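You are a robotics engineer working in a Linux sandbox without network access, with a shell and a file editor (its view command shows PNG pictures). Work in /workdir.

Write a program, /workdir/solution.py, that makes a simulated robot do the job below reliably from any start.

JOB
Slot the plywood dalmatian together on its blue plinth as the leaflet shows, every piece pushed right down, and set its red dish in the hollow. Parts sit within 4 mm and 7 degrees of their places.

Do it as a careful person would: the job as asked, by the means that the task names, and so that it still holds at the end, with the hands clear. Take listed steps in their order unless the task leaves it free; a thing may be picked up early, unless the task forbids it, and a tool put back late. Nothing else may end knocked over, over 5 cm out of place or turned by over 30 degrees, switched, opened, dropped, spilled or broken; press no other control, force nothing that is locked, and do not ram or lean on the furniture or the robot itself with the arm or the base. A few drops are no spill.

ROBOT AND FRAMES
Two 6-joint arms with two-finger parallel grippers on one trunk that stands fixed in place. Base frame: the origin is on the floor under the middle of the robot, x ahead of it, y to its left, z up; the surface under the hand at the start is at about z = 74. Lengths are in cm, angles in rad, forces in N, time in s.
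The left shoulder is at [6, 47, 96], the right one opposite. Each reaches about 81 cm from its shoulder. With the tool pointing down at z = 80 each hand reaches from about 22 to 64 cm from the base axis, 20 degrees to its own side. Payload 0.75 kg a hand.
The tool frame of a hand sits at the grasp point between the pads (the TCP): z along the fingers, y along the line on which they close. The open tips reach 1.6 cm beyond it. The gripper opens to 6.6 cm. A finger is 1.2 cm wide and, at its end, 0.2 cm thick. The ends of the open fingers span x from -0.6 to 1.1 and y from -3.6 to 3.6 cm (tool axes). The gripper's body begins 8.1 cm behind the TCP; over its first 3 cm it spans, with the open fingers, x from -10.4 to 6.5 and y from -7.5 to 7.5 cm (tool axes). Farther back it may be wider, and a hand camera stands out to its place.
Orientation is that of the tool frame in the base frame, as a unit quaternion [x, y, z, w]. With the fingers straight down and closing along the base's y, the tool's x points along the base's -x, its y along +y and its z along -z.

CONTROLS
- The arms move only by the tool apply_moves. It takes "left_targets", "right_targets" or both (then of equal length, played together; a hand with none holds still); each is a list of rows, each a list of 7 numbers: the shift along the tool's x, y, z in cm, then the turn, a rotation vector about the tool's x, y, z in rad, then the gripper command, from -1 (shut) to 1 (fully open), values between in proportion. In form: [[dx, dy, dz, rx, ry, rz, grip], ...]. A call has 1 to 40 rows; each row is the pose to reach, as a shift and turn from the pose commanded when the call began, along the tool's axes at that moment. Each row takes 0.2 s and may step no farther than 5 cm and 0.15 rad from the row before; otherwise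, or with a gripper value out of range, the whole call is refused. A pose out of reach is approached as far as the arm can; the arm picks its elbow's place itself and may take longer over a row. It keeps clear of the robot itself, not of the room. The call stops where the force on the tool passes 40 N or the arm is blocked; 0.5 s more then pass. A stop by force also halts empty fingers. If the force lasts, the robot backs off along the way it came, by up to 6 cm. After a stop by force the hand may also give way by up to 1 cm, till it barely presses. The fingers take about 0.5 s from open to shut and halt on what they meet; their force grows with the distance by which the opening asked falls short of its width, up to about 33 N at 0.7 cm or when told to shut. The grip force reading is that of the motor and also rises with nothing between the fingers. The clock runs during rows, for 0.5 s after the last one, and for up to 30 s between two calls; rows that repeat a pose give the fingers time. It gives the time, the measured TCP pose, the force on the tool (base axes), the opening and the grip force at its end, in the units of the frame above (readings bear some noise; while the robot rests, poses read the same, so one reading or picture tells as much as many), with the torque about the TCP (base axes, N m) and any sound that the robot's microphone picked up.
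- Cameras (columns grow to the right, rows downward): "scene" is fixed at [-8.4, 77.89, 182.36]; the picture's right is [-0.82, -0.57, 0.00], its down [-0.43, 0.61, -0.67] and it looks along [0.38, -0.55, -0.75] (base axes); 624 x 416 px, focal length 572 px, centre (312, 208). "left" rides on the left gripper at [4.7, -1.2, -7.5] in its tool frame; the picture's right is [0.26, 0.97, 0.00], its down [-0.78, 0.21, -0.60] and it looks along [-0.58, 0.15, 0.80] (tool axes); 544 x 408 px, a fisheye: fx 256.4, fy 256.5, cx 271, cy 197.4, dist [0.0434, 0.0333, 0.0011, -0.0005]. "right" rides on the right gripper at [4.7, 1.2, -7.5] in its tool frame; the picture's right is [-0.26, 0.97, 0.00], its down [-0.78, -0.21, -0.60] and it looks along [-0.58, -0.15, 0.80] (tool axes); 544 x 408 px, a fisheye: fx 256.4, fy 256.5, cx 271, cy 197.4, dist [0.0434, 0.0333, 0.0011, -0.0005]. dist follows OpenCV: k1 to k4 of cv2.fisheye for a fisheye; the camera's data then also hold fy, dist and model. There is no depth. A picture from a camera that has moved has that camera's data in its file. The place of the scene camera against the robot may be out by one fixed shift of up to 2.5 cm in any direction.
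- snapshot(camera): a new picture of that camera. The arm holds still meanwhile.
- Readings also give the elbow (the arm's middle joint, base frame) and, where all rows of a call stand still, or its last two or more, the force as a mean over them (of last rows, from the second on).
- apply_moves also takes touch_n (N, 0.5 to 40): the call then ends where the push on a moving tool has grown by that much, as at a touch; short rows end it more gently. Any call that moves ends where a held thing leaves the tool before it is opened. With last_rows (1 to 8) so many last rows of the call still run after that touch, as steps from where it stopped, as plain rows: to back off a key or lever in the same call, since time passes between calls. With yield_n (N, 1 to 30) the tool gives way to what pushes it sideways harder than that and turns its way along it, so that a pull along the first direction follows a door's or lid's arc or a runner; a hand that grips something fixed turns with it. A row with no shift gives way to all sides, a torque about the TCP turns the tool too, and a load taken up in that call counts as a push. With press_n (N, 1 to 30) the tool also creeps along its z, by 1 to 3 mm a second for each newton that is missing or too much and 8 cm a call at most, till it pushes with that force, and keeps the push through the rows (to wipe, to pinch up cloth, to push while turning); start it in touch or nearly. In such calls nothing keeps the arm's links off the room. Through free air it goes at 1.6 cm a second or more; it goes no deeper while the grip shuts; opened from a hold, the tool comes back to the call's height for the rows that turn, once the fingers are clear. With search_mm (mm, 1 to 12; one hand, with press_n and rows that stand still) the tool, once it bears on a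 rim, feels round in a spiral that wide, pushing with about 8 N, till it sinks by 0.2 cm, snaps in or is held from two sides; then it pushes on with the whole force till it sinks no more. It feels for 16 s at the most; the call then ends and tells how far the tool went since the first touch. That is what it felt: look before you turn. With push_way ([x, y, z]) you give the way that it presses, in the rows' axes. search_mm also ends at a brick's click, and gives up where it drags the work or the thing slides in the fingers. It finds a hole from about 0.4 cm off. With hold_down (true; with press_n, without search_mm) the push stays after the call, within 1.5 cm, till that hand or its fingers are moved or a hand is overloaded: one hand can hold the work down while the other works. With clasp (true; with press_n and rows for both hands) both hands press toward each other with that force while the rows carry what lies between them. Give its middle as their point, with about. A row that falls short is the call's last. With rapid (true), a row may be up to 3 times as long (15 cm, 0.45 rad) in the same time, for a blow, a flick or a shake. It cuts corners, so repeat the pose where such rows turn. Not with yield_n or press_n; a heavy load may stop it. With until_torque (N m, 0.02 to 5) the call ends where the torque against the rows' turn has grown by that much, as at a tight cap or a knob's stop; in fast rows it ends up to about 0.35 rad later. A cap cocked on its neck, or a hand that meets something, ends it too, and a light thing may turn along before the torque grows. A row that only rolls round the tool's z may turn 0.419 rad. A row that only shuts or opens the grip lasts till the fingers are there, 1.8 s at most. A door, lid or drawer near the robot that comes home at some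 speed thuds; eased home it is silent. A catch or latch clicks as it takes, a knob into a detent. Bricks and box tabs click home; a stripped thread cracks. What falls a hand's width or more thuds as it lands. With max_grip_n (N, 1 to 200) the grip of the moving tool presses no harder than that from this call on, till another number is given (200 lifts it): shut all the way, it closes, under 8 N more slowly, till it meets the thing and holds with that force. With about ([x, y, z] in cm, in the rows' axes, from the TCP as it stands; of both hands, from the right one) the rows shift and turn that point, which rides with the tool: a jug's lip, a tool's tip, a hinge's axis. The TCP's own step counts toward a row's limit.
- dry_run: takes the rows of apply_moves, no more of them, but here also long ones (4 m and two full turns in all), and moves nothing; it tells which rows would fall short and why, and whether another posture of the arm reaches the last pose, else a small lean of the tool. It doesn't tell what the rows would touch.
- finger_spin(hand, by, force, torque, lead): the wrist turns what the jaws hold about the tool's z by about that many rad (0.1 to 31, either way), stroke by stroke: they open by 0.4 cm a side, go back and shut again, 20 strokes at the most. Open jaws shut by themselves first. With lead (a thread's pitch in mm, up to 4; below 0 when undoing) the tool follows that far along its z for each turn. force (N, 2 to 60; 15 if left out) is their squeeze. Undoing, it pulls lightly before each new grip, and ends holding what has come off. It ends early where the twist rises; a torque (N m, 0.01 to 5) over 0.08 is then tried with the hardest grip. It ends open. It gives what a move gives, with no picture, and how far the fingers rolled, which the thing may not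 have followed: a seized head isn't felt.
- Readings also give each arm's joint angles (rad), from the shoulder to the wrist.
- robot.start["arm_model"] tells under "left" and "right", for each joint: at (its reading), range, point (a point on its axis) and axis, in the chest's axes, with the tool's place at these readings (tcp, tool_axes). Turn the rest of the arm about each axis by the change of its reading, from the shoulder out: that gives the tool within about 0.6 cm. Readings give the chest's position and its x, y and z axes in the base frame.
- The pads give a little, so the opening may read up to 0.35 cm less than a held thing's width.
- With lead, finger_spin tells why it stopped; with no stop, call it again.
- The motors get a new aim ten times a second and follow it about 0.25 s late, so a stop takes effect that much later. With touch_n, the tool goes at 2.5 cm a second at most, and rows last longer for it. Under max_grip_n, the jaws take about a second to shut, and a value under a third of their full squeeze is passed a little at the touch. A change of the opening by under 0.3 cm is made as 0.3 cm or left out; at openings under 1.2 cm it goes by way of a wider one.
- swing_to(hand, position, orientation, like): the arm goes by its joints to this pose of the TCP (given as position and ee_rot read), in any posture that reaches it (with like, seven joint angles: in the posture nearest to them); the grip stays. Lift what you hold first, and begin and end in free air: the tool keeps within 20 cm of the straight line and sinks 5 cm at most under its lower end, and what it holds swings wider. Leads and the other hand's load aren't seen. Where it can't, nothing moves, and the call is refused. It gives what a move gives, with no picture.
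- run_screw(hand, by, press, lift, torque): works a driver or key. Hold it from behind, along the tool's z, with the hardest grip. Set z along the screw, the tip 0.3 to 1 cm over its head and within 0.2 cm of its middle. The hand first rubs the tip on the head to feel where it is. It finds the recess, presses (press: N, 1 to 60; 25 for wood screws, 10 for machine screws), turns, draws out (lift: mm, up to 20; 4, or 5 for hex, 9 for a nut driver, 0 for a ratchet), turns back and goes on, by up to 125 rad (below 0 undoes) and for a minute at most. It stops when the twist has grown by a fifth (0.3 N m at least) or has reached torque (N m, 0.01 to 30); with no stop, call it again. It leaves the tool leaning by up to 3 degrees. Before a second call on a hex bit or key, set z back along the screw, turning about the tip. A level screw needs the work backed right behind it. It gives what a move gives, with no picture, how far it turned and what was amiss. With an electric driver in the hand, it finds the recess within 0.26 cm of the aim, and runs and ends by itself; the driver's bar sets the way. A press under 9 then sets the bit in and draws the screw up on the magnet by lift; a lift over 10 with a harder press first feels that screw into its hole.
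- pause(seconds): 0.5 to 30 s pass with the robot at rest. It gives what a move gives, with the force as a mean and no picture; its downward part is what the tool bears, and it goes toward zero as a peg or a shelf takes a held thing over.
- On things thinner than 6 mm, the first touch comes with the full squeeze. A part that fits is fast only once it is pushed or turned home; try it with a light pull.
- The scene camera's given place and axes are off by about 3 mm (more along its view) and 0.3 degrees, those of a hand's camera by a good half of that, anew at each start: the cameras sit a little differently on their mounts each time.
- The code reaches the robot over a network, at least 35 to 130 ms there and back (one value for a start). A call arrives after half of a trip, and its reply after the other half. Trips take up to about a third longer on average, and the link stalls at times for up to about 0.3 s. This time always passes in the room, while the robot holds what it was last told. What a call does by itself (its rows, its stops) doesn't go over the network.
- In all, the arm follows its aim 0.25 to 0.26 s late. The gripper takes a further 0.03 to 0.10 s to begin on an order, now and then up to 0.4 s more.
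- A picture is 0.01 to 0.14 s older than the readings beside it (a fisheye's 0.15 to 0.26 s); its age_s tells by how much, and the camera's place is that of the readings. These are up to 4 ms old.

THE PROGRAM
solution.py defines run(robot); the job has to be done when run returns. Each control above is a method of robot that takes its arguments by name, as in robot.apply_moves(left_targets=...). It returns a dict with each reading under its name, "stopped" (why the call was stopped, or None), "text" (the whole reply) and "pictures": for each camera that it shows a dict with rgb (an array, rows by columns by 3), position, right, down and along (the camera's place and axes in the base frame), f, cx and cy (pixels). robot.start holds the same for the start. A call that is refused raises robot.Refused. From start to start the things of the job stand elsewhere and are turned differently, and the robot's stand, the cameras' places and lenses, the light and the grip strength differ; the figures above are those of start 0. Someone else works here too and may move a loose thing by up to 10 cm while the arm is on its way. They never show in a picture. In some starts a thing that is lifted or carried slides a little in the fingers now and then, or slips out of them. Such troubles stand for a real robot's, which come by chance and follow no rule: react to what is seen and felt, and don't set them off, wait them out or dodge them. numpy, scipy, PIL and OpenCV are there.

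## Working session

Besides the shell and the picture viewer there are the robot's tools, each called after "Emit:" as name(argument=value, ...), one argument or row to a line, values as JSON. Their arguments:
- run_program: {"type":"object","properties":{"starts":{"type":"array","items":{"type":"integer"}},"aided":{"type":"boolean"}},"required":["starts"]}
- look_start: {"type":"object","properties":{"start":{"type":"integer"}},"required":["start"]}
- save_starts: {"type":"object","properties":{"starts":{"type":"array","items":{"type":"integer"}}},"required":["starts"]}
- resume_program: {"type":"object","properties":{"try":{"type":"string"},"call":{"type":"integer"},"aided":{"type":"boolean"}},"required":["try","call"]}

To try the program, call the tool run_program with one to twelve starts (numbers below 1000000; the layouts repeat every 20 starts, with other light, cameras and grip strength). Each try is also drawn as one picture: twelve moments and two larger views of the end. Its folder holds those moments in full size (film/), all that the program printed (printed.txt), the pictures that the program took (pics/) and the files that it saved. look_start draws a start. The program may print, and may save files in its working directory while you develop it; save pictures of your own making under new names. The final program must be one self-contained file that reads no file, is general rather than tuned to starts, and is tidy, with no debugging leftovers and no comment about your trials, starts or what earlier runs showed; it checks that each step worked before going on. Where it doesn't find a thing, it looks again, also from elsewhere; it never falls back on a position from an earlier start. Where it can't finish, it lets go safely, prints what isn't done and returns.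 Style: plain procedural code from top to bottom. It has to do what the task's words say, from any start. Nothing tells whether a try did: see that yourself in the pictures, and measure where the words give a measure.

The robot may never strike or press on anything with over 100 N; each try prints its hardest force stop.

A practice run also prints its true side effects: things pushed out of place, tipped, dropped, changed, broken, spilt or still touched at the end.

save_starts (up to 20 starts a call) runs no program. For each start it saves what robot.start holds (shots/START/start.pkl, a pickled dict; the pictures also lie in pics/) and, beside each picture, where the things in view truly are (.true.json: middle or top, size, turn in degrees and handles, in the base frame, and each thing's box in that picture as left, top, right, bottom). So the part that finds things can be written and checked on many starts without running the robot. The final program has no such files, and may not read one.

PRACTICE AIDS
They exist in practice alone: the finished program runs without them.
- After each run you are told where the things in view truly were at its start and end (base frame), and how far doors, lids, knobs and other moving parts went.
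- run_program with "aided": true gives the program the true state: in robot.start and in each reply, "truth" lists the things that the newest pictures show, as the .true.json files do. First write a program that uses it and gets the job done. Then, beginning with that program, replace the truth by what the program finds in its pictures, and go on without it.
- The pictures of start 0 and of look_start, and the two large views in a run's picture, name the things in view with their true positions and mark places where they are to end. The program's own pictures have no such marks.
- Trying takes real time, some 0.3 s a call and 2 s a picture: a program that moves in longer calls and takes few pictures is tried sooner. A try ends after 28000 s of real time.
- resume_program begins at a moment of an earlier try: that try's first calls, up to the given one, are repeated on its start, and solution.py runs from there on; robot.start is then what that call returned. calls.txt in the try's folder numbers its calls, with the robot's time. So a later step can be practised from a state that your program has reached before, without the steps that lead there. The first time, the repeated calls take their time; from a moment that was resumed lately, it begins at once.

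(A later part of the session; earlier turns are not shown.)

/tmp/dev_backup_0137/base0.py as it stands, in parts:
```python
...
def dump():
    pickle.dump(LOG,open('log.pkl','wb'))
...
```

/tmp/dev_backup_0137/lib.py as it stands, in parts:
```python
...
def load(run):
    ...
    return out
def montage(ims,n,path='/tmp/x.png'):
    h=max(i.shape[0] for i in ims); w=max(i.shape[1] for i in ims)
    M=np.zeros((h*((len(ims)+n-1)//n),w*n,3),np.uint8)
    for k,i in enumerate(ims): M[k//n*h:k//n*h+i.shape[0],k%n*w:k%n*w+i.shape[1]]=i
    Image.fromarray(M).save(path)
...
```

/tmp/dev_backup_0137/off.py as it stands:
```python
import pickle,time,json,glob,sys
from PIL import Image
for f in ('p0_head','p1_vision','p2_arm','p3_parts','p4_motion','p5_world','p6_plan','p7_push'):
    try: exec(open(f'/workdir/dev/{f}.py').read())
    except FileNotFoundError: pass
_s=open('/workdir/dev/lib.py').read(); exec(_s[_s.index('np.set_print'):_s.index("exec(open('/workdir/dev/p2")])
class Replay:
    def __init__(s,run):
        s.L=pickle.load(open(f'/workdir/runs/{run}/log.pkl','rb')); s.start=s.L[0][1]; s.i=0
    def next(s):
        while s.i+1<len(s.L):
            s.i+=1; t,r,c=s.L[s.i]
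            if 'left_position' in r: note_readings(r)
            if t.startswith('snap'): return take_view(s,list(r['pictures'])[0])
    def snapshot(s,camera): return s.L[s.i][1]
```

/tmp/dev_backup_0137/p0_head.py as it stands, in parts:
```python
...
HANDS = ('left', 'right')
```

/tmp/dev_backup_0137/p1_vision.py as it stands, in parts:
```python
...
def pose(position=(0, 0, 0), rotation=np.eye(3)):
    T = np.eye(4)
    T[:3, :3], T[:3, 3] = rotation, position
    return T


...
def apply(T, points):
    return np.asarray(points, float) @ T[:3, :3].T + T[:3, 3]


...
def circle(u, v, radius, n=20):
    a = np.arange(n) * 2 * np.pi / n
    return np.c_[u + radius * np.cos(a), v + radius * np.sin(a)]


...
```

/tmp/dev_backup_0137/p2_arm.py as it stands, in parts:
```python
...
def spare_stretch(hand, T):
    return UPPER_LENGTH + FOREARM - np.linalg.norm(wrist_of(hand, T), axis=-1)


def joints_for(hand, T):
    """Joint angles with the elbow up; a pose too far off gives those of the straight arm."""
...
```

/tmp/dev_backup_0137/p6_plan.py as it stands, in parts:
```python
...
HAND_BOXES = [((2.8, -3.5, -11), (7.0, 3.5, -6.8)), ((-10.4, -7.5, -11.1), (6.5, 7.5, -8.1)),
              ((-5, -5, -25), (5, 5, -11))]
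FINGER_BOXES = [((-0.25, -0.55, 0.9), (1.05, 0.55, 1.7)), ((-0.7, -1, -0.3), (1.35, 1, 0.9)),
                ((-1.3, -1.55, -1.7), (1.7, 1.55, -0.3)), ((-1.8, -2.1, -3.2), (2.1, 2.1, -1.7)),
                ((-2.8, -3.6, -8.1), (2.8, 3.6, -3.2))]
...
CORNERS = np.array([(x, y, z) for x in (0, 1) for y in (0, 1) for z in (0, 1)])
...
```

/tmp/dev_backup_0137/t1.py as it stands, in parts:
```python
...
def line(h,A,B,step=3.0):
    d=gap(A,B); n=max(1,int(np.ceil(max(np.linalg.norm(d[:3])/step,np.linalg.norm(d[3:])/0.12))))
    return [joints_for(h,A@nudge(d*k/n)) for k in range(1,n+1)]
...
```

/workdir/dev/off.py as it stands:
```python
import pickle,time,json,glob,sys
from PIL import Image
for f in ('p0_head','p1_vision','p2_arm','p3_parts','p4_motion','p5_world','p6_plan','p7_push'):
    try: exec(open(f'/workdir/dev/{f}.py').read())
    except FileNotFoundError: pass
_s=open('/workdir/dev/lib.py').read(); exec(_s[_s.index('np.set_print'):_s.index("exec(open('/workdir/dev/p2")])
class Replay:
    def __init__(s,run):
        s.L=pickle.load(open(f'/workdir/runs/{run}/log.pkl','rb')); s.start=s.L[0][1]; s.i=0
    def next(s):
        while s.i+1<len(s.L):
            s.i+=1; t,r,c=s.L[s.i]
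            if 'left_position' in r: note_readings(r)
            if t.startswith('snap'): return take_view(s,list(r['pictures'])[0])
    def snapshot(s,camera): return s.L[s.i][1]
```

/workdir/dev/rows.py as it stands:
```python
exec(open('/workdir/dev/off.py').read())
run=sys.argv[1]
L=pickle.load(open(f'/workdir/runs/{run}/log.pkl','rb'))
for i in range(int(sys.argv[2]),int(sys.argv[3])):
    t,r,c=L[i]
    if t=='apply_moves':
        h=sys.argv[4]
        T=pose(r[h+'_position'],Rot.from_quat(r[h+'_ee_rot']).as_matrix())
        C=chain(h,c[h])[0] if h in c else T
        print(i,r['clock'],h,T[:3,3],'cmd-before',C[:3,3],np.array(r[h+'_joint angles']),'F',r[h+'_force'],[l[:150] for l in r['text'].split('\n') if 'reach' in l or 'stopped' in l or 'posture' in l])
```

```bash
cd /workdir && cat > /tmp/d.py <<'E'
exec(open('/workdir/dev/off.py').read())
import re, matplotlib; matplotlib.use('Agg')
E
python3 /tmp/d.py; cat > /tmp/d.py <<'E'
exec(open('/workdir/dev/off.py').read())
import re
D=pickle.load(open('/workdir/runs/017_start5/dry.pkl','rb'))
B=[];F=[]
for h,Ts,ok,shut,t in D:
    m=re.search(r"\(row (\d+): the arm would meet the robot's body; short by ([\d.]+)",t)
    if m and int(m[1])>5:
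        k=int(m[1])-5; T=Ts[k].copy(); T[0,3]+=min(float(m[2]),.8); B.append((h,T,shut))
    elif 'every row' in t: F.append((h,Ts[-1],shut))
pickle.dump((B,F),open('/tmp/BF.pkl','wb'))
print(len(B),len(F))
im=np.full((700,1200,3),255,np.uint8)
hull=np.concatenate([np.array(lo)+CORNERS*np.subtract(hi,lo) for lo,hi in HAND_BOXES])
for h,T,shut in B:
    P=apply(T,hull); p=P[P[:,0].argmin()]; w=apply(T,(0,0,-20))
    c=(255,0,0) if h=='left' else (0,0,255)
    cv2.circle(im,(int(600-p[1]*10),int(250-p[0]*10)),2,c,-1)
    cv2.circle(im,(int(600-w[1]*10),int(650-w[0]*10)),2,(int((w[2]-90)*8),0,0),-1)
for x in range(0,30,5):
    for o in (250,650): cv2.line(im,(0,o-x*10),(1200,o-x*10),(200,200,200)); cv2.putText(im,str(x),(0,o-x*10),0,.4,(0,0,0))
for y in range(-50,51,10): cv2.line(im,(600-y*10,0),(600-y*10,700),(200,200,200)); cv2.putText(im,str(y),(600-y*10,690),0,.4,(0,0,0))
Image.fromarray(im).save('/tmp/x.png')
for h,T,s in F[:25]: print(h,T[:3,3],apply(T,(0,0,-20)))
E
python3 /tmp/d.py
```

```text
284 124
left [ 8.8  17.24 95.  ] [ 17.17  27.92 109.7 ]
right [  8.8  -11.67 102.  ] [ 11.76 -17.25 120.98]
right [ 8.8  -1.39 88.  ] [ 12.97  -7.97 106.42]
right [ 8.8   1.44 95.  ] [  1.23  -7.63 111.13]
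right [ 8.8  -0.47 95.  ] [  9.18  -3.76 114.72]
right [ 8.8  -4.95 95.  ] [  7.79  -7.56 114.8 ]
right [  8.8  -32.83 102.  ] [ -2.02 -40.39 117.03]
left [  8.8    3.59 102.  ] [  6.49   3.21 121.86]
right [ 8.8   0.39 95.  ] [ 12.07  -4.68 114.07]
right [ 8.8  -9.92 88.  ] [ 11.73 -11.06 107.75]
right [ 8.8 -9.  95. ] [  3.13  -3.78 113.45]
left [ 8.8 16.1 88. ] [  6.35  26.91 104.64]
left [  8.8    7.85 102.  ] [ 15.58   8.99 120.78]
right [ 8.8  -8.43 95.  ] [  6.82  -8.14 114.9 ]
right [  8.8  -19.02  95.  ] [ 10.01 -27.01 113.3 ]
left [ 8.8  17.15 95.  ] [  7.92  12.93 114.53]
left [  8.8    6.28 102.  ] [  4.81   9.72 121.29]
right [ 8.8  9.2 88. ] [  2.5    2.34 105.7 ]
right [  8.8   -7.01 102.  ] [  8.83  -8.04 121.97]
left [  8.8   13.86 102.  ] [ 14.4   15.91 121.09]
right [  8.8  -20.31  95.  ] [  5.96 -22.99 114.62]
right [ 8.8  -2.84 88.  ] [ 13.79 -12.71 104.66]
right [ 8.8  -7.26 88.  ] [  2.45  -9.03 106.88]
right [  8.8   -7.52 102.  ] [ 20.01 -11.56 118.06]
left [ 8.8  -2.56 88.  ] [  1.81   3.53 105.72]Traceback (most recent call last):
  File "/tmp/d.py", line 2, in <module>
    import re, matplotlib; matplotlib.use('Agg')
    ^^^^^^^^^^^^^^^^^^^^^
ModuleNotFoundError: No module named 'matplotlib'
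```

```bash
cd /workdir && cat > /tmp/d.py <<'E'
exec(open('/workdir/dev/off.py').read())
B,F=pickle.load(open('/tmp/BF.pkl','rb'))
im=np.full((900,1200,3),255,np.uint8)
col={76:(255,0,0),78:(255,128,0),82:(0,160,0),88:(0,160,255),95:(0,0,255),102:(160,0,160)}
for h,T,shut in B:
    p=T[:3,3]; w=apply(T,(0,0,-20)); c=col[int(round(p[2]))]
    cv2.circle(im,(int(600-p[1]*10),int(400-p[0]*10)),3,c,-1 if h=='left' else 1)
    cv2.circle(im,(int(600-w[1]*10),int(850-w[0]*10)),3,c,-1 if h=='left' else 1)
for x in range(0,40,5):
    for o in (400,850): cv2.line(im,(0,o-x*10),(1200,o-x*10),(200,200,200)); cv2.putText(im,str(x),(0,o-x*10),0,.4,(0,0,0))
for y in range(-50,51,10): cv2.line(im,(600-y*10,0),(600-y*10,900),(200,200,200)); cv2.putText(im,str(y),(600-y*10,890),0,.4,(0,0,0))
Image.fromarray(im).save('/tmp/x.png')
E
python3 /tmp/d.py
```

```text
(no output)
```

View /tmp/x.png

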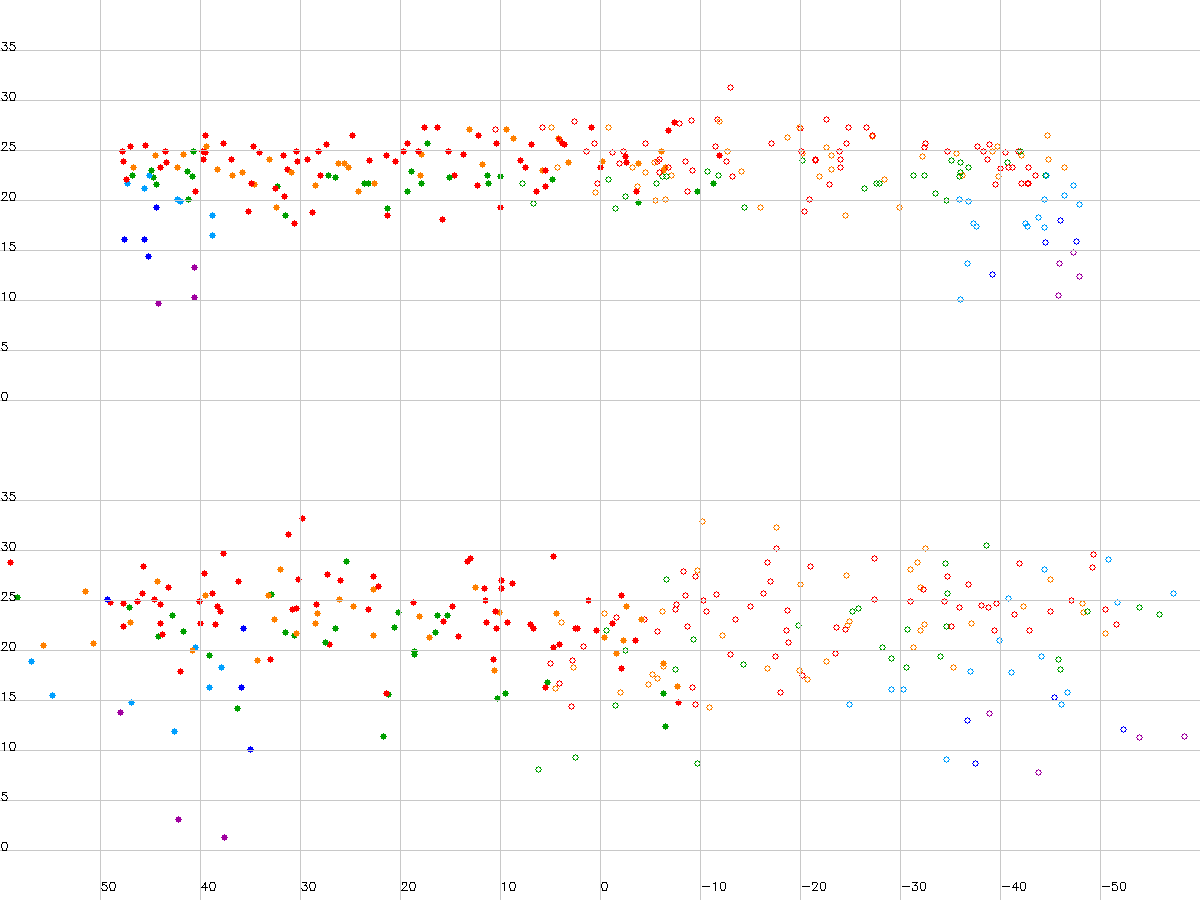

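```bash
cd /workdir && cat > /tmp/d.py <<'E'
exec(open('/workdir/dev/off.py').read())
from scipy.optimize import least_squares
B,F=pickle.load(open('/tmp/BF.pkl','rb'))
Bl=[b for b in B if abs(b[1][1,3])<33]
Ts=np.array([b[1] for b in Bl]); shut=np.array([b[2] for b in Bl])
def sd(P,X0,Z0):
    d=np.stack([P[...,0]-X0,P[...,2]-Z0],-1); return np.linalg.norm(np.maximum(d,0),axis=-1)+np.minimum(d.max(-1),0)
def model(p,Ts,shut):
    X0,Z0=p[:2]; S=p[2:].reshape(-1,5); out=[]
    for x,y,z,r,o in S:
        for s in (1,-1):
            P=Ts[:,:3,3]+Ts[:,:3,0]*x+Ts[:,:3,2]*z+Ts[:,:3,1]*(s*(y+o*(~shut)))[:,None]
            out.append(sd(P,X0,Z0)-r)
    return np.min(out,0)
best=None
rng=np.random.default_rng(0)
for t in range(30):
    p0=np.r_[15,84,np.array([(0,0,0,1.5,3),(0,2,-5,2,2),(0,5,-9,2,0),(5,0,-9,2,0),(-3,0,-11,2,0)]).ravel()]+rng.normal(size=27)*(t>0)
    r=least_squares(lambda p:np.r_[model(p,Ts,shut),0.02*(p-p0)],p0,loss='soft_l1',f_scale=.3)
    if best is None or r.cost<best.cost: best=r
print(best.x[:2],best.x[2:].reshape(-1,5)); e=model(best.x,Ts,shut); print(len(e),np.percentile(e,[0,2,10,50,90,98,100]))
# simple box model
for opening in (0,):
  hull=np.concatenate([np.array(lo)+CORNERS*np.subtract(hi,lo) for lo,hi in HAND_BOXES[:1]+FINGER_BOXES+[((-3.5,-7.5,-11),(3.5,7.5,-8.1))]])
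  P=np.einsum('nij,kj->nki',Ts[:,:3,:3],hull)+Ts[:,None,:3,3]
  r=least_squares(lambda p:sd(P,*p[:2]).min(1)-p[2],[15,84,1]); print(r.x,np.percentile(r.fun,[0,2,10,50,90,98,100]))
E
python3 /tmp/d.py
```

```text
[17.82 82.61] [[  0.03   3.72  -1.66   1.27   0.19]
 [  0.35   3.65  -4.65   2.67  -0.35]
 [ -0.23   4.2   -8.5    3.26  -0.  ]
 [  4.76   0.03  -7.97   1.2   -0.03]
 [ -7.92  -1.63 -10.22   2.19  -1.16]]
175 [-0.88 -0.49 -0.27 -0.    0.27  0.44  0.74]
[22.04 89.76 -5.29] [-2.47 -2.22 -1.61 -0.02  1.52  2.35  5.25]
```

```bash
cd /workdir && cat > /tmp/d.py <<'E'
exec(open('/workdir/dev/off.py').read())
from scipy.optimize import least_squares
B,F=pickle.load(open('/tmp/BF.pkl','rb'))
BALLS=np.array([(0,s*y,z,r) for y,z,r in [(3.9,-1.7,1.3),(3.4,-4.7,2.7),(4.2,-8.5,3.3)] for s in (1,-1)]+[(4.8,0,-8,1.2),(-7.9,2.6,-10.2,2.2),(-7.9,-2.6,-10.2,2.2)])
def parts(T,p):
    P=np.einsum('...ij,kj->...ki',T[...,:3,:3],BALLS[:,:3])+T[...,None,:3,3]
    a=np.hypot(np.maximum(P[...,0]-17.8,0),np.maximum(P[...,2]-82.6,0))-BALLS[:,3]
    b=np.hypot(np.maximum(np.hypot(P[...,0]-6,np.abs(P[...,1])-47)-p[0],0),np.maximum(P[...,2]-p[1],0))-BALLS[:,3]
    return a.min(-1),b.min(-1)
Ts=np.array([b[1] for b in B])
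r=least_squares(lambda p:np.minimum(*parts(Ts,p)),[9,100],loss='soft_l1'); print(r.x,np.percentile(r.fun,[0,2,10,50,90,98,100]))
a,b=parts(Ts,r.x)
for i in np.argsort(-r.fun)[:12]: print(B[i][0],Ts[i][:3,3],apply(Ts[i],(0,0,-20)),a[i].round(1),b[i].round(1))
print('free',np.sort(np.minimum(*parts(np.array([f[1] for f in F]),r.x)))[:8])
for run in ('016_start5','016_start11','016_start15'):
    L=pickle.load(open(f'/workdir/runs/{run}/log.pkl','rb')); o=[]; ok=[]
    for i,(t,rr,c) in enumerate(L):
        if t=='apply_moves':
          for h in HANDS:
            T=pose(rr[h+'_position'],Rot.from_quat(rr[h+'_ee_rot']).as_matrix())
            if "robot's body" in rr['text'] and h+' hand out of' in rr['text']: o.append((float(parts(T,r.x)[0].round(1)),rr[h+'_gripper_width']))
    print(run,sorted(set((a,round(w)) for a,w in o)))
E
python3 /tmp/d.py
```

```text
[  7.85 103.96] [-3.3  -2.45 -0.58  0.03  0.55  1.56  3.4 ]
right [ 20.4  -46.46  88.  ] [ 25.64 -57.37 103.92] 4.5 3.4
right [ 17.6  -42.55  88.  ] [ 28.04 -44.41 104.96] 4.6 3.4
right [ 19.5  -47.95  88.  ] [ 29.09 -50.83 105.31] 5.9 2.6
left [25.3  39.32 78.  ] [25.4  39.46 98.  ] 3.4 2.5
left [24.8  40.61 82.  ] [14.18 36.27 98.38] 1.9 2.3
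right [ 24.8  -42.03  82.  ] [ 23.54 -55.93  96.32] 1.6 2.9
left [22.8  41.24 82.  ] [ 19.44  39.09 101.6 ] 1.5 2.3
left [22.2  44.66 82.  ] [ 21.32  44.14 101.97] 1.3 2.6
right [ 13.6  -36.71  88.  ] [ 14.57 -24.98 104.17] 5.5 1.2
right [ 17.3  -37.67  88.  ] [ 16.03 -29.16 106.05] 5.6 1.0
right [ 23.7  -40.76  82.  ] [ 24.22 -54.    96.98] 0.9 2.6
right [ 23.9  -35.18  82.  ] [ 18.07 -46.04  97.75] 0.9 3.7
free [-3.3  -3.14 -2.24 -1.3  -1.3  -1.3  -1.3  -1.3 ]
016_start5 [(-0.4, 0), (-0.3, 0), (-0.2, 0)]
016_start11 [(0.0, 0), (0.1, 0), (0.2, 0), (0.3, 0), (0.4, 0), (0.6, 0), (0.9, 0), (1.0, 0)]
016_start15 [(-0.8, 4), (-0.7, 4), (-0.6, 4), (-0.5, 4), (-0.4, 4), (-0.3, 4), (-0.2, 4), (-0.1, 4), (0.0, 0), (0.1, 0), (0.1, 4), (1.1, 0), (1.2, 0), (1.3, 0)]
```

```bash
cd /workdir && grep -vE "None \['stops so far[^,]*, the hardest at 40 N'\]|robot's body" runs/016_start11/debug.txt | grep -E "=====|MISS|placed|None|NOTE|Error|PUSH|FIND|FOUND|LOST|PUT|FAILED|STRAI|DONE|rack" | cut -c1-200 | sed -n '28,90p'; head -4 runs/016_start11/debug.txt
```

```text
FOUND #157 [ 37.42   3.76 178.35]
PUSH 165 left ((15, 4.8, 0), -20, np.float64(1.5)) [0] [ 37.42   3.76 178.35] [-1.42  0.47  3.24] [-0.08  0.12 -0.19] [0.4]
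FIND plinth [ 37.49   3.64 178.16]
FOUND #169 [ 37.35   3.73 178.31]
PUSH 177 left ((15, 4.8, 0), -20, np.float64(1.5)) [0] [ 37.35   3.73 178.31] [-1.42  0.47  3.24] [-0.1   0.07 -0.17] [0.43]
FIND plinth [ 37.45   3.66 178.14]
FOUND #181 [ 37.45   3.75 178.28]
PUSH 189 left ((15, 4.8, 0), -20, np.float64(1.5)) [0] [ 37.45   3.75 178.28] [-1.42  0.47  3.24] [-0.05  0.12 -0.15] [0.4]
FIND plinth [ 37.49   3.63 178.12]
FOUND #193 [ 37.45   3.72 178.34]
PUSH 201 left ((15, 4.8, 0), -20, np.float64(1.5)) [0] [ 37.45   3.72 178.34] [-1.42  0.47  3.24] [-0.05  0.11 -0.18] [0.4]
FIND plinth [ 37.5    3.61 178.16]
FOUND #205 [ 37.4    3.68 178.38]
PUSH 213 left ((15, 4.8, 0), -20, np.float64(1.5)) [0] [ 37.4    3.68 178.38] [-1.42  0.47  3.24] [-0.08  0.08 -0.22] [0.4]
FIND plinth [ 37.47   3.59 178.16]
FOUND #217 [ 37.38   3.69 178.48]
PUSH 225 left ((15, 4.8, 0), -20, np.float64(1.5)) [0] [ 37.38   3.69 178.48] [-1.42  0.47  3.24] [-0.07  0.09 -0.24] [0.43]
FIND plinth [ 37.45   3.6  178.24]
FOUND #229 [ 37.4    3.72 178.46]
PUSH 237 left ((15, 4.8, 0), -20, np.float64(1.5)) [0] [ 37.4    3.72 178.46] [-1.42  0.47  3.24] [-0.06  0.09 -0.17] [0.47]
FIND plinth [ 37.45   3.63 178.29]
FOUND #241 [ 37.3    3.65 178.35]
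PUSH 249 left ((15, 4.8, 0), -20, np.float64(1.5)) [0] [ 37.3    3.65 178.35] [-1.42  0.47  3.24] [-0.11  0.06 -0.17] [0.4]
FIND plinth [ 37.41   3.58 178.18]
FOUND #253 [ 37.34   3.7  178.51]
PUSH 261 left ((15, 4.8, 0), -20, np.float64(1.5)) [0] [ 37.34   3.7  178.51] [-1.42  0.47  3.24] [-0.08  0.08 -0.19] [0.48]
FIND plinth [ 37.42   3.62 178.31]
FOUND #265 [ 37.38   3.69 178.41]
PUSH 273 left ((15, 0, 0), -20, np.float64(1.5)) [0] [ 37.38   3.69 178.41] [-1.42  0.49  1.72] [ 0.    0.02 -0.18] [0.52]
FIND plinth [ 37.38   3.68 178.23]
FOUND #277 [ 37.33   3.7  178.43]
PUSH 285 left ((15, 4.8, 0), -20, np.float64(1.5)) [0] [ 37.33   3.7  178.43] [-1.42  0.47  3.24] [-0.09  0.09 -0.19] [0.45]
===== dish (30, 28.3, array([ 0.08, -0.43,  2.  ])) 578.80 286
rack #288 [556/688 s11 d[0.02 0.04 0.03 0.35 0.36 0.69]] 0.92
MISS 1.01
MISS 1.57
MISS 2.07
MISS 1.12
MISS 0.36
MISS 0.97
MISS 0.34
MISS 0.47
NOTE 354 stopped in row 8 (right hand): the force on the tool passed its limit at 40 N (the readings are from after the stop); the commanded pose is now the measured one ['stops so far: 1, the hardest
NOTE 355 None ['right hand out of reach, approached as far as the arm can: row 14 (row 14: joint 2 at its end (1 is at the shoulder); short by 0.4 cm and 0.0 rad)', 'stops so far: 1, the hardest at 40
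NOTE 356 None ['right hand out of reach, approached as far as the arm can: row 7 (row 7: joint 2 at its end (1 is at the shoulder); short by 0.6 cm and 0.017 rad)', 'stops so far: 1, the hardest at 40
NOTE 357 None ['right hand out of reach, approached as far as the arm can: row 2 (row 2: joint 2 at its end (1 is at the shoulder); short by 0.4 cm and 0.017 rad)', 'stops so far: 1, the hardest at 40
NOTE 358 None ['right hand out of reach, approached as far as the arm can: row 2 (row 2: joint 2 at its end (1 is at the shoulder); short by 0.5 cm and 0.017 rad)', 'stops so far: 1, the hardest at 40
NOTE 359 None ['right hand out of reach, approached as far as the arm can: row 4 (row 4: joint 2 at its end (1 is at the shoulder); short by 0.5 cm and 0.017 rad)', 'stops so far: 1, the hardest at 40
MISS 0.67
NOTE 360 None ['right hand out of reach, approached as far as the arm can: row 3 (row 3: joint 2 at its end (1 is at the shoulder); short by 0.6 cm and 0.017 rad)', 'stops so far: 1, the hardest at 40
NOTE 362 None ['right hand out of reach, approached as far as the arm can: row 3 (row 3: joint 2 at its end (1 is at the shoulder); short by 0.6 cm and 0.0 rad)', 'stops so far: 1, the hardest at 40 N
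NOTE 363 None ['right hand out of reach, approached as far as the arm can: row 2 (row 2: joint 2 at its end (1 is at the shoulder); short by 0.5 cm and 0.0 rad)', 'stops so far: 1, the hardest at 40 N
NOTE 364 None ['right hand out of reach, approached as far as the arm can: row 3 (row 3: joint 2 at its end (1 is at the shoulder); short by 0.7 cm and 0.0 rad)', 'stops so far: 1, the hardest at 40 N
NOTE 365 None ['right hand out of reach, approached as far as the arm can: row 2 (row 2: joint 2 at its end (1 is at the shoulder); short by 0.3 cm and 0.0 rad)', 'stops so far: 1, the hardest at 40 N
NOTE 366 None ['right hand out of reach, approached as far as the arm can: row 3 (row 3: joint 2 at its end (1 is at the shoulder); short by 0.7 cm and 0.0 rad)', 'stops so far: 1, the hardest at 40 N
NOTE 367 None ['right hand out of reach, approached as far as the arm can: row 4 (row 4: joint 2 at its end (1 is at the shoulder); short by 0.5 cm and 0.017 rad)', 'stops so far: 1, the hardest at 40
NOTE 368 None ['right hand out of reach, approached as far as the arm can: row 3 (row 3: joint 2 at its end (1 is at the shoulder); short by 0.4 cm and 0.0 rad)', 'stops so far: 1, the hardest at 40 N
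NOTE 369 None ['right hand out of reach, approached as far as the arm can: row 3 (row 3: joint 2 at its end (1 is at the shoulder); short by 0.5 cm and 0.0 rad)', 'stops so far: 1, the hardest at 40 N
NOTE 370 None ['right hand out of reach, approached as far as the arm can: row 2 (row 2: joint 2 at its end (1 is at the shoulder); short by 0.5 cm and 0.017 rad)', 'stops so far: 1, the hardest at 40
NOTE 371 None ['right hand out of reach, approached as far as the arm can: row 1 (row 1: joint 2 at its end (1 is at the shoulder); short by 0.3 cm and 0.017 rad)', 'stops so far: 1, the hardest at 40
NOTE 372 None ['right hand out of reach, approached as far as the arm can: row 2 (row 2: joint 2 at its end (1 is at the shoulder); short by 0.4 cm and 0.017 rad)', 'stops so far: 1, the hardest at 40
NOTE 373 None ['right hand out of reach, approached as far as the arm can: row 2 (row 2: joint 2 at its end (1 is at the shoulder); short by 0.3 cm and 0.017 rad)', 'stops so far: 1, the hardest at 40
NOTE 374 None ['right hand out of reach, approached as far as the arm can: row 2 (row 2: joint 2 at its end (1 is at the shoulder); short by 0.4 cm and 0.017 rad)', 'stops so far: 1, the hardest at 40
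survey [[ 45.69  14.2  225.86]
 [ 43.9   46.15 269.59]
 [ 43.78 -16.18 270.59]] 24.00 63.50
##### dish 18
```

View /workdir/runs/016_start11/film.png

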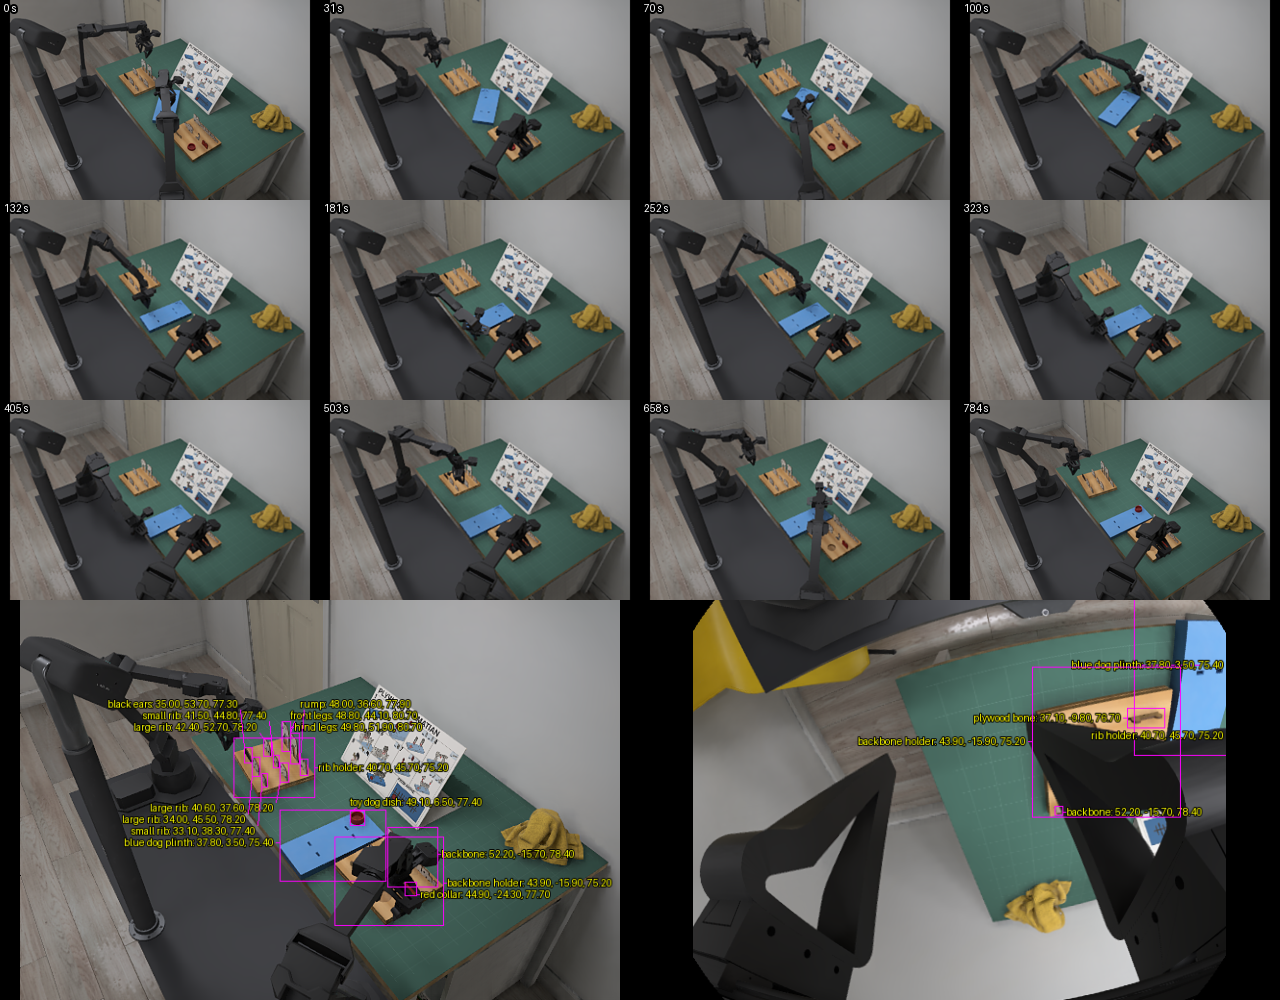

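```bash
cd /workdir && grep -vE "None \['stops so far[^,]*, the hardest at 40 N'\]" runs/016_start11/debug.txt | sed -n '/===== dish/,$p' | cut -c1-170 | (head -42; echo ...; tail -22); python3 dev/rows.py 016_start11 385 395 left
```

```text
===== dish (30, 28.3, array([ 0.08, -0.43,  2.  ])) 578.80 286
rack #288 [556/688 s11 d[0.02 0.04 0.03 0.35 0.36 0.69]] 0.92
at grip [-0.21  0.12 -0.11 -0.37 -0.23  0.23]
opening 4.22
  held #293 [69/105 s0 d[0.07 0.05 0.14 0.99 0.75 0.49]] 8 0.63 [ 0.06  0.13  0.01  0.62 -0.19 -0.17]
  held #295 [102/113 s0 d[0.03 0.02 0.09 0.62 0.59 0.49]] 3 0.87 [ 0.03 -0.11  0.01  2.55  1.11  0.31]
  dog #295 [80/93 s3 d[0.03 0.04 0.04 0.39 0.27 0.17]] [] [[0.37 0.25 1.16]] []
  held #297 [103/113 s0 d[0.03 0.02 0.06 0.6  0.46 0.49]] 1 0.90 [ 0.   -0.    0.   -0.05  0.08  0.04]
  dog #297 [66/82 s2 d[0.03 0.04 0.05 0.43 0.29 0.25]] [] [[0.08 0.17 0.66]] []
settled 0.90 [[0.   0.12 0.58]] 302
down 0.45 [[-0.14 -0.21  1.01]] [-5.5, -4.9, 1.1]
MISS 1.01
  held #304 [101/111 s0 d[0.03 0.02 0.06 0.57 0.44 0.49]] 1 0.90 [-0.   -0.    0.   -2.45  0.05  0.21]
  dog #304 [74/78 s1 d[0.02 0.04 0.04 0.52 0.31 0.21]] [] [[-0.05 -0.15  1.69]] []
settled 1.36 [[ 0.06 -0.03  1.51]] 307
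down 0.85 [[ 0.   -0.14  1.57]] [-2.0, -2.9, -0.1]
MISS 1.57
  held #309 [102/111 s0 d[0.03 0.02 0.07 0.58 0.42 0.49]] 1 0.91 [-0.   -0.01  0.   -0.29  0.37  0.21]
  dog #309 [79/82 s1 d[0.02 0.04 0.04 0.51 0.29 0.2 ]] [] [[ 0.09 -0.01  1.88]] []
settled 1.92 [[-0.01  0.06  2.12]] 312
down 1.38 [[-0.15 -0.11  2.07]] [1.8, 1.9, 1.0]
MISS 2.07
  held #314 [103/111 s0 d[0.03 0.02 0.06 0.53 0.41 0.49]] 1 0.92 [ 0.   -0.    0.    0.03 -0.   -0.  ]
  dog #314 [69/74 s2 d[0.02 0.04 0.04 0.52 0.3  0.17]] [] [[-0.27  0.03  2.6 ]] []
settled 2.42 [[-0.01  0.04  2.39]] 316
down 1.63 [[-0.03 -0.01  1.83]] [-6.9, -9.0, 0.9]
down 0.85 [[-0.04 -0.09  1.3 ]] [-3.0, -4.2, 1.3]
down 0.50 [[-0.2  -0.22  1.12]] [2.3, 2.1, 1.5]
MISS 1.12
  held #320 [104/111 s0 d[0.03 0.02 0.07 0.56 0.43 0.49]] 1 0.93 [ 0.   -0.01  0.   -0.09  0.06  0.03]
  dog #320 [81/87 s2 d[0.02 0.04 0.04 0.45 0.28 0.18]] [] [[0.13 0.18 1.49]] []
settled 1.47 [[ 0.02 -0.05  1.51]] 325
down 0.85 [[-0.02 -0.06  1.03]] [-3.3, -3.7, 2.5]
  held #326 [100/110 s0 d[0.03 0.02 0.07 0.57 0.43 0.49]] 1 0.90 [-0.01 -0.    0.    0.04  0.02  0.01]
  dog #326 [72/78 s1 d[0.02 0.03 0.04 0.5  0.28 0.22]] [] [[-0.12 -0.16  1.04]] []
settled 0.85 [[-0.01 -0.05  1.04]] 327
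down 0.43 [[-0.07 -0.14  0.73]] [1.5, 1.7, 1.1]
down 0.08 [[-0.16 -0.22  0.5 ]] [-1.3, 0.6, 1.4]
down 0.00 [[-0.17 -0.24  0.42]] [-1.4, -1.2, 0.2]
down -0.35 [[-0.17 -0.19  0.36]] [-6.4, -5.8, 4.3]
MISS 0.36
  held #332 [96/107 s0 d[0.03 0.02 0.07 0.57 0.48 0.49]] 1 0.89 [ 0.02 -0.    0.03  3.2  -0.34 -0.39]
...
 pose is now the measured one 
placed #378 None None None
FIND plinth [ 37.36   3.46 178.47]
FOUND #380 [ 37.51   3.47 178.55]
placed #382 [225/234 s1 d[0.04 0.11 0.1  0.71 0.93 1.79]] 0.98 [-0.   -0.04 -0.06 -0.38  0.64 -0.05]
##### front legs 382
===== front legs (25, 12.4, array([0.59, 9.69, 0.  ])) 743.20 383
rack #386 [822/899 s46 d[0.06 0.05 0.04 0.25 0.37 0.36]] 0.98
at grip [-0.59 -0.54 -0.82  1.64 -0.68 -0.34]
opening 0.00
LOST front legs 394 [50.41 43.03 84.98]
FAILED front legs None
385 761.2 left [53.62 50.19 92.79] cmd-before [ 23.28  41.53 109.7 ] [ 0.09  0.49  0.    1.36 -0.39  1.37  1.88] F [1.3, 0.2, 2.2] []
387 764.4 left [53.27 46.59 85.51] cmd-before [48.12 64.47 91.94] [ 0.17  0.59  0.    1.46 -0.43  1.22  1.95] F [5.6, 0.9, 8.9] []
388 767.6 left [52.99 46.17 85.62] cmd-before [48.39 59.09 84.77] [ 0.18  0.57  0.    1.49 -0.43  1.18  1.97] F [15.3, 3.4, 8.0] []
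389 770.3 left [52.59 45.69 85.64] cmd-before [47.87 57.32 84.94] [ 0.19  0.56  0.    1.51 -0.43  1.18  1.95] F [17.3, 4.2, 12.3] []
390 772.7 left [52.2  45.18 85.61] cmd-before [47.34 56.31 84.44] [ 0.21  0.55  0.    1.52 -0.43  1.19  1.96] F [11.6, 3.3, 20.1] []
391 774.4 left [52.23 45.16 85.61] cmd-before [46.94 55.71 83.77] [ 0.21  0.55  0.    1.52 -0.43  1.19  1.96] F [12.6, 3.9, 25.8] []
392 775.4 left [51.51 44.31 84.35] cmd-before [46.75 55.61 83.23] [ 0.22  0.57  0.    1.53 -0.41  1.18  1.97] F [9.3, 0.7, 13.8] []
393 777.3 left [50.19 43.12 84.75] cmd-before [46.75 55.61 83.23] [ 0.24  0.56  0.    1.53 -0.37  1.24  1.94] F [5.5, -1.6, -2.5] []
394 784.3 left [20.56 35.53 99.26] cmd-before [47.21 55.42 86.29] [ 0.58 -0.54  0.    2.3   0.09  1.42  0.43] F [3.9, -1.7, 2.3] []
```

```bash
cd /workdir && cat > /tmp/d.py <<'E'
exec(open('/workdir/dev/off.py').read())
np.set_printoptions(precision=0,suppress=True,linewidth=220)
L=pickle.load(open(f'/workdir/runs/016_start11/log.pkl','rb'))
def show(h,a,b):
  prev=None
  idx=[i for i in range(a,b) if L[i][0]=='apply_moves']
  for i in idx:
    r=L[i][1]; c=L[i+1][2][h]
    T=pose(r[h+'_position'],Rot.from_quat(r[h+'_ee_rot']).as_matrix()); q=joints_for(h,T)
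    if prev is not None: print(i,'spare %.1f q2 %.2f'%(spare_stretch(h,T),q[1]),'dcmd',(c-prev[0])*1e3,'dq',(q-prev[1])*1e3,'q-c',(q-c)*1e3,'dz %.2f'%(T[2,3]-prev[2]),'reach' in r['text'])
    prev=(c,q,T[2,3])
show('right',293,332)
print(); show('left',100,118)
print(); show('left',352,356)
print(L[106][1]['text'][-700:])
E
python3 /tmp/d.py
```

```text
296 spare 1.6 q2 1.11 dcmd [   7.   47. -106.  -43.   67.   35.] dq [  7.  43. -76. -43.  47.  37.] q-c [ -4. -11.  15.   9.  -5.  -7.] dz -0.51 False
298 spare 1.4 q2 1.13 dcmd [ 0.  9. -7. -6.  6.  7.] dq [  0.  22. -40. -11.  24.   9.] q-c [ -4.   2. -17.   4.  14.  -5.] dz -0.19 False
299 spare 1.3 q2 1.13 dcmd [ 3. -2. -9.  0.  9.  0.] dq [ 4. -1. -8.  2.  5. -0.] q-c [ -3.   3. -16.   6.  10.  -5.] dz 0.31 False
300 spare 1.5 q2 1.12 dcmd [-8. -4.  5.  0. -3.  0.] dq [ -0.  -8.  27.  -0. -17.   2.] q-c [ 5. -1.  7.  6. -4. -3.] dz -0.34 False
301 spare 1.4 q2 1.12 dcmd [  0.   2. -10.   0.   9.   0.] dq [ -2.   3. -11.  -2.   9.   0.] q-c [ 3. -0.  7.  3. -4. -3.] dz 0.14 False
302 spare 1.2 q2 1.13 dcmd [  0.   7. -15.   0.   0.   0.] dq [  1.  10. -32.   2.  14.   1.] q-c [  3.   3. -11.   6.  10.  -2.] dz 0.43 False
303 spare 1.4 q2 1.11 dcmd [  0. -21.  25.   0.  -2.  -4.] dq [ -1. -24.  26.  -1.  -7.   1.] q-c [ 3.  0. -9.  4.  6.  4.] dz 0.65 False
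305 spare 2.1 q2 1.08 dcmd [  0. -44. 101.   9. -92. -13.] dq [ -1. -32. 101.  11. -96. -20.] q-c [ 2. 12. -9.  7.  2. -4.] dz -0.83 False
306 spare 2.2 q2 1.06 dcmd [  0. -10.   4.   0.  -1.   0.] dq [  0. -17.  13.  -3.  -2.   1.] q-c [ 2.  5.  0.  5.  1. -3.] dz 0.65 False
307 spare 2.2 q2 1.06 dcmd [  0.   9.   0.   0. -12.   0.] dq [ 0.  2. -4.  1. -2. -1.] q-c [ 3. -3. -4.  6. 10. -4.] dz 0.06 False
308 spare 2.4 q2 1.04 dcmd [ -2. -21.   9.   0.  10.   0.] dq [ -0. -16.  21.   1.  -4.  -1.] q-c [ 4.  2.  8.  7. -4. -6.] dz 0.33 False
310 spare 2.3 q2 1.04 dcmd [ 0. -2.  4.  0. -2.  0.] dq [-1. -4. -8.  1.  3.  0.] q-c [ 3.  1. -4.  8.  1. -6.] dz 0.55 False
311 spare 2.5 q2 1.03 dcmd [  0.  -6.  21.   0. -20.   0.] dq [  1.  -7.  24.  -5. -16.   6.] q-c [ 3. -1. -1.  3.  6.  1.] dz -0.32 False
312 spare 2.5 q2 1.04 dcmd [  0.  11.   0.   0. -10.   0.] dq [ -0.   3.   0.   2. -14.  -2.] q-c [ 3. -9. -1.  5.  1. -1.] dz -0.05 False
313 spare 2.5 q2 1.03 dcmd [  0. -20.   4.  -9.  10.  10.] dq [ -1. -11.   2. -10.   8.   9.] q-c [ 2. -0. -3.  4. -0. -3.] dz 0.53 False
315 spare 2.7 q2 1.02 dcmd [  9. -10.  19.   0.  -9.   0.] dq [ 4. -8. 19. -4. -3.  6.] q-c [-3.  2. -2.  0.  6.  3.] dz -0.21 False
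316 spare 2.6 q2 1.03 dcmd [  0.  14.   0.   0. -10.   2.] dq [-0. 13. -8.  4. -3. -7.] q-c [ -3.   1. -10.   4.  12.  -7.] dz -0.56 False
317 spare 2.6 q2 1.04 dcmd [  0.  13.  -1.   0. -12.   0.] dq [  0.  10.   0.   3. -12.  -1.] q-c [-3. -2. -9.  6. 12. -8.] dz -0.53 False
318 spare 2.7 q2 1.04 dcmd [  0.   3.   7.   0. -13.  -8.] dq [ -0.   1.   9.  -1. -24.  -1.] q-c [-3. -5. -7.  5.  0. -1.] dz -0.18 False
319 spare 2.7 q2 1.03 dcmd [  0. -17.   0.   2.  14.  -1.] dq [ 0. -9.  1. -2. 24. -3.] q-c [-3.  3. -7.  1. 11. -3.] dz 0.35 False
321 spare 2.4 q2 1.04 dcmd [  0.  24. -49.   0.  29.  10.] dq [  1.  11. -37.   4.  14.   6.] q-c [ -2. -10.   6.   5.  -4.  -7.] dz 0.59 False
322 spare 2.4 q2 1.05 dcmd [ -8.   2.  14.   3. -10. -11.] dq [ -1.   3.   3.   5.  -3. -11.] q-c [ 5. -9. -5.  7.  3. -7.] dz -0.29 False
323 spare 2.4 q2 1.06 dcmd [-1.  1.  1.  0. -1.  0.] dq [-2.  9. -1. -3.  9.  0.] q-c [ 4. -2. -6.  4. 13. -6.] dz -0.66 False
324 spare 2.2 q2 1.06 dcmd [  0.  11. -31.   0.  27.   8.] dq [ -0.   9. -30.   4.  21.   6.] q-c [ 3. -4. -5.  8.  7. -8.] dz 0.40 False
325 spare 2.1 q2 1.07 dcmd [  0.   8.   5.   0. -14.   0.] dq [ 0. 10. -3. -3. -6.  4.] q-c [  4.  -3. -13.   5.  15.  -5.] dz -0.48 False
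327 spare 2.1 q2 1.08 dcmd [ 0.  8. -0.  0. -7. -5.] dq [ -1.   6.   1.   5. -12.  -4.] q-c [  3.  -4. -12.  10.  10.  -3.] dz -0.31 False
328 spare 2.1 q2 1.08 dcmd [  0.   0.  12.   0. -17.  -5.] dq [  0.   5.  -0.  -0. -10.  -4.] q-c [  3.   1. -24.  10.  17.  -2.] dz -0.23 False
329 spare 2.3 q2 1.08 dcmd [  0. -20.  12.   0. -13.  -3.] dq [  1.  -6.  17.  -2. -19.   0.] q-c [  4.  16. -19.   8.  11.   1.] dz -0.08 False
330 spare 2.5 q2 1.07 dcmd [ 0. 23.  3.  0. -9. -0.] dq [ -0. -10.  26.   1. -25. -10.] q-c [  4. -17.   4.  10.  -5.  -9.] dz -0.06 False
331 spare 2.4 q2 1.07 dcmd [  0. -18.  -1.   0.  19.   6.] dq [-1. -3. -6. -6. 18. 11.] q-c [ 3. -2. -1.  3. -6. -3.] dz 0.23 False

101 spare 15.6 q2 0.68 dcmd [ 85.  37. -95. -55.  20. 119.] dq [ 57.  36. -77. -65.  26. 116.] q-c [-28.  -4.   9. -29.   5.   3.] dz -0.10 False
102 spare 15.4 q2 0.69 dcmd [ 1.  0. -3. -7.  1. 15.] dq [ 4.  6. -8. -3. -3. 18.] q-c [-25.   2.   4. -24.   1.   6.] dz -0.09 False
103 spare 16.1 q2 0.60 dcmd [   0. -107.   42.  -34.   48.   21.] dq [ 19. -88.  33. -25.  41.  13.] q-c [ -6.  21.  -6. -15.  -5.  -1.] dz 3.33 False
104 spare 15.0 q2 0.43 dcmd [ -25. -173.  -64. -136.  195.  168.] dq [ -13. -173.  -52. -134.  200.  173.] q-c [  5.  21.   6. -13.  -1.   3.] dz 8.99 False
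106 spare 16.7 q2 0.55 dcmd [  769.   138.    88. -1060.    34.  2992.] dq [  766.   125.    82. -1062.    35.  2987.] q-c [  2.   9.  -1. -16.   0.  -2.] dz -8.36 True
108 spare 15.1 q2 0.04 dcmd [ -439.  -517.   -95.   490.   418. -1308.] dq [ -431.  -510.   -80.   488.   405. -1304.] q-c [ 11.  16.  14. -18. -13.   3.] dz 22.04 False
110 spare 17.4 q2 0.54 dcmd [ 430.  507.  110. -509. -426. 1326.] dq [ 427.  495.  112. -507. -426. 1321.] q-c [  7.   4.  16. -16. -13.  -2.] dz -22.06 True
111 spare 17.4 q2 0.54 dcmd [-0.  1. -1. -2.  2.  3.] dq [-0.  1. -1. -2.  2.  3.] q-c [  7.   4.  16. -16. -13.  -2.] dz -0.03 True
112 spare 17.4 q2 0.54 dcmd [ 0.  0.  0. -0. -0.  0.] dq [ 0.  0.  0. -0. -0.  0.] q-c [  7.   4.  16. -16. -13.  -2.] dz -0.01 True
113 spare 17.4 q2 0.54 dcmd [0. 0. 0. 0. 0. 0.] dq [0. 0. 0. 0. 0. 0.] q-c [  7.   4.  16. -16. -13.  -2.] dz 0.00 True
114 spare 17.4 q2 0.54 dcmd [-0. -1.  2. -1. -3. -1.] dq [-0. -1.  2. -1. -3. -1.] q-c [  7.   4.  16. -16. -13.  -2.] dz 0.00 True
115 spare 17.4 q2 0.54 dcmd [ 0.  0.  0. -0. -0.  0.] dq [ 0.  0.  0. -0. -0.  0.] q-c [  7.   4.  16. -16. -13.  -2.] dz -0.01 True
116 spare 15.0 q2 0.43 dcmd [ -27. -103. -140.  104.  203. -174.] dq [ -25. -105. -117.  107.  199. -175.] q-c [  9.   2.  40. -14. -17.  -3.] dz 7.26 False

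354 spare 27.3 q2 -0.70 dcmd [0. 0. 0. 0. 0. 0.] dq [0. 0. 0. 0. 0. 0.] q-c [ 543.   14.  105. -181. -140.  166.] dz 0.00 False
355 spare 27.3 q2 -0.70 dcmd [0. 0. 0. 0. 0. 0.] dq [0. 0. 0. 0. 0. 0.] q-c [ 543.   14.  105. -181. -140.  166.] dz 0.00 True
int angles: [1.405, 0.552, 0.0, 1.719, -0.522, 0.892, 1.745]
left_elbow: [9.38, 26.51, 118.4]
left hand out of reach, approached as far as the arm can: row 36 (row 36: the arm would meet the robot's body; short by 0.6 cm and 0.0 rad)
right_position: [23.37, -37.24, 104.02]
right_ee_rot: [-0.003, 0.998, 0.061, 0.004]
right_force: [-0.7, -0.5, -0.7]
right_wrist_torque: [0.01, 0.03, 0.0]
right_gripper_width: 0.0
right_grasp_force: 15.9
right_joint angles: [0.403, -0.574, 0.0, 2.164, 0.11, 1.497, 0.391]
right_elbow: [-4.39, -51.41, 124.38]
left joints allow a turn about the tool's z of: [0.0, 0.0]
chest position: [-0.01, 0.0, 96.01]
chest axes: [[1.0, 0.0, 0.0], [0.0, 1.0, 0.0], [0.0, 0.0, 1.0]]
```

```bash
cd /workdir && cat dev/show.py && sed -n '/===== front legs/,$p' runs/016_start5/debug.txt | cut -c1-170 | head -40; python3 dev/show.py 016_start5 2 100 114
```

```text
# usage: show.py RUN ZOOM idx...
import sys,os
if os.path.exists('/tmp/x.png'): os.remove('/tmp/x.png')
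exec(open('/workdir/dev/off.py').read())
run=sys.argv[1]; L=pickle.load(open(f'/workdir/runs/{run}/log.pkl','rb')); F=pickle.load(open(f'/workdir/runs/{run}/fits.pkl','rb'))
ims=[]; z=float(sys.argv[2])
for a in sys.argv[3:]:
    i=int(a); g={}
    for f in F:
        if f['i']==i and f['pixel'] is not None:
            g[tuple(f['wanted'])]=f; print(i,f['search'],' '.join(f"{f['bodies'][k][0][:7]} {int(f['hits'][k])}/{int(f['count'][k])}" for k in f['wanted']))
    res={k:np.concatenate([f[k] for f in g.values()]) for k in ('pixel','hit')} if g else {}
    im=overlay({'picture':list(L[i][1]['pictures'].values())[0]},res,z,rot=False,crop=(0,0,544,int(os.environ.get('H',300)))); cv2.putText(im,a,(5,20),0,.7,(255,255,0),2); ims.append(im)
montage(ims,min(len(ims),2 if len(ims)<=4 else 3))
===== front legs (25, 13.2, array([-0.59,  9.69,  0.  ])) 188.50 90
rack #92 [655/824 s24 d[0.08 0.05 0.02 0.16 0.19 0.52]] 0.88
at grip [-0.05  0.07  0.14  0.3   0.25  0.01]
opening 0.34
  held #98 [125/169 s0 d[0.06 0.02 0.09 0.16 0.69 0.27]] 1 0.73 [-0.09 -0.03  0.08 -0.29 -0.03 -0.4 ]
  held #100 [87/191 s0 d[0.08 0.05 0.3  0.28 0.99 0.31]] 8 0.50 None
  dog #100 [315/390 s8 d[0.03 0.03 0.03 0.59 0.79 0.59]] [] [[0.23 0.08 2.5  0.17 0.08 2.52]] []
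  held #102 [97/195 s0 d[0.11 0.04 0.29 0.26 0.88 0.3 ]] 8 0.50 None
  dog #102 [340/388 s3 d[0.03 0.03 0.03 0.55 0.73 0.59]] [] [[0.15 0.16 1.42 0.12 0.16 1.4 ]] []
settled 1.50 [[-0.   -0.12  1.52  0.04 -0.12  1.53]] 107
down 0.75 [[0.08 0.13 0.65 0.1  0.13 0.63]] [0.2, 1.4, 2.0]
down 0.00 [[0.09 0.04 0.04 0.11 0.04 0.03]] [0.1, -0.8, 2.7]
press [[ 0.06 -0.15 -0.15  0.07 -0.15 -0.13]] [-0.4, 1.2, 6.8]
relaxed [[ 0.02 -0.13 -0.15  0.01 -0.13 -0.13]] [4.7, -8.4, -0.7]
placed #114 [450/582 s2 d[0.03 0.03 0.03 0.59 0.86 0.59]] 0.59 [ 0.   -0.03  0.01 -0.46 -0.49 -0.  ]
placed #116 [402/516 s1 d[0.03 0.03 0.04 0.65 0.98 0.59]] 0.55 [ 0.    0.04  0.01 -0.41 -0.21  0.31]
placed #118 [418/533 s1 d[0.03 0.03 0.03 0.61 0.89 0.59]] 0.57 [-0.    0.07  0.01 -0.42 -0.35  0.17]
FAILED front legs None
100 False front l 87/189
100 True front l 89/190
100 True front l 87/191
100 False plinth 189/252 dish 126/138
114 False plinth 207/240 front l 120/202 dish 121/139
```

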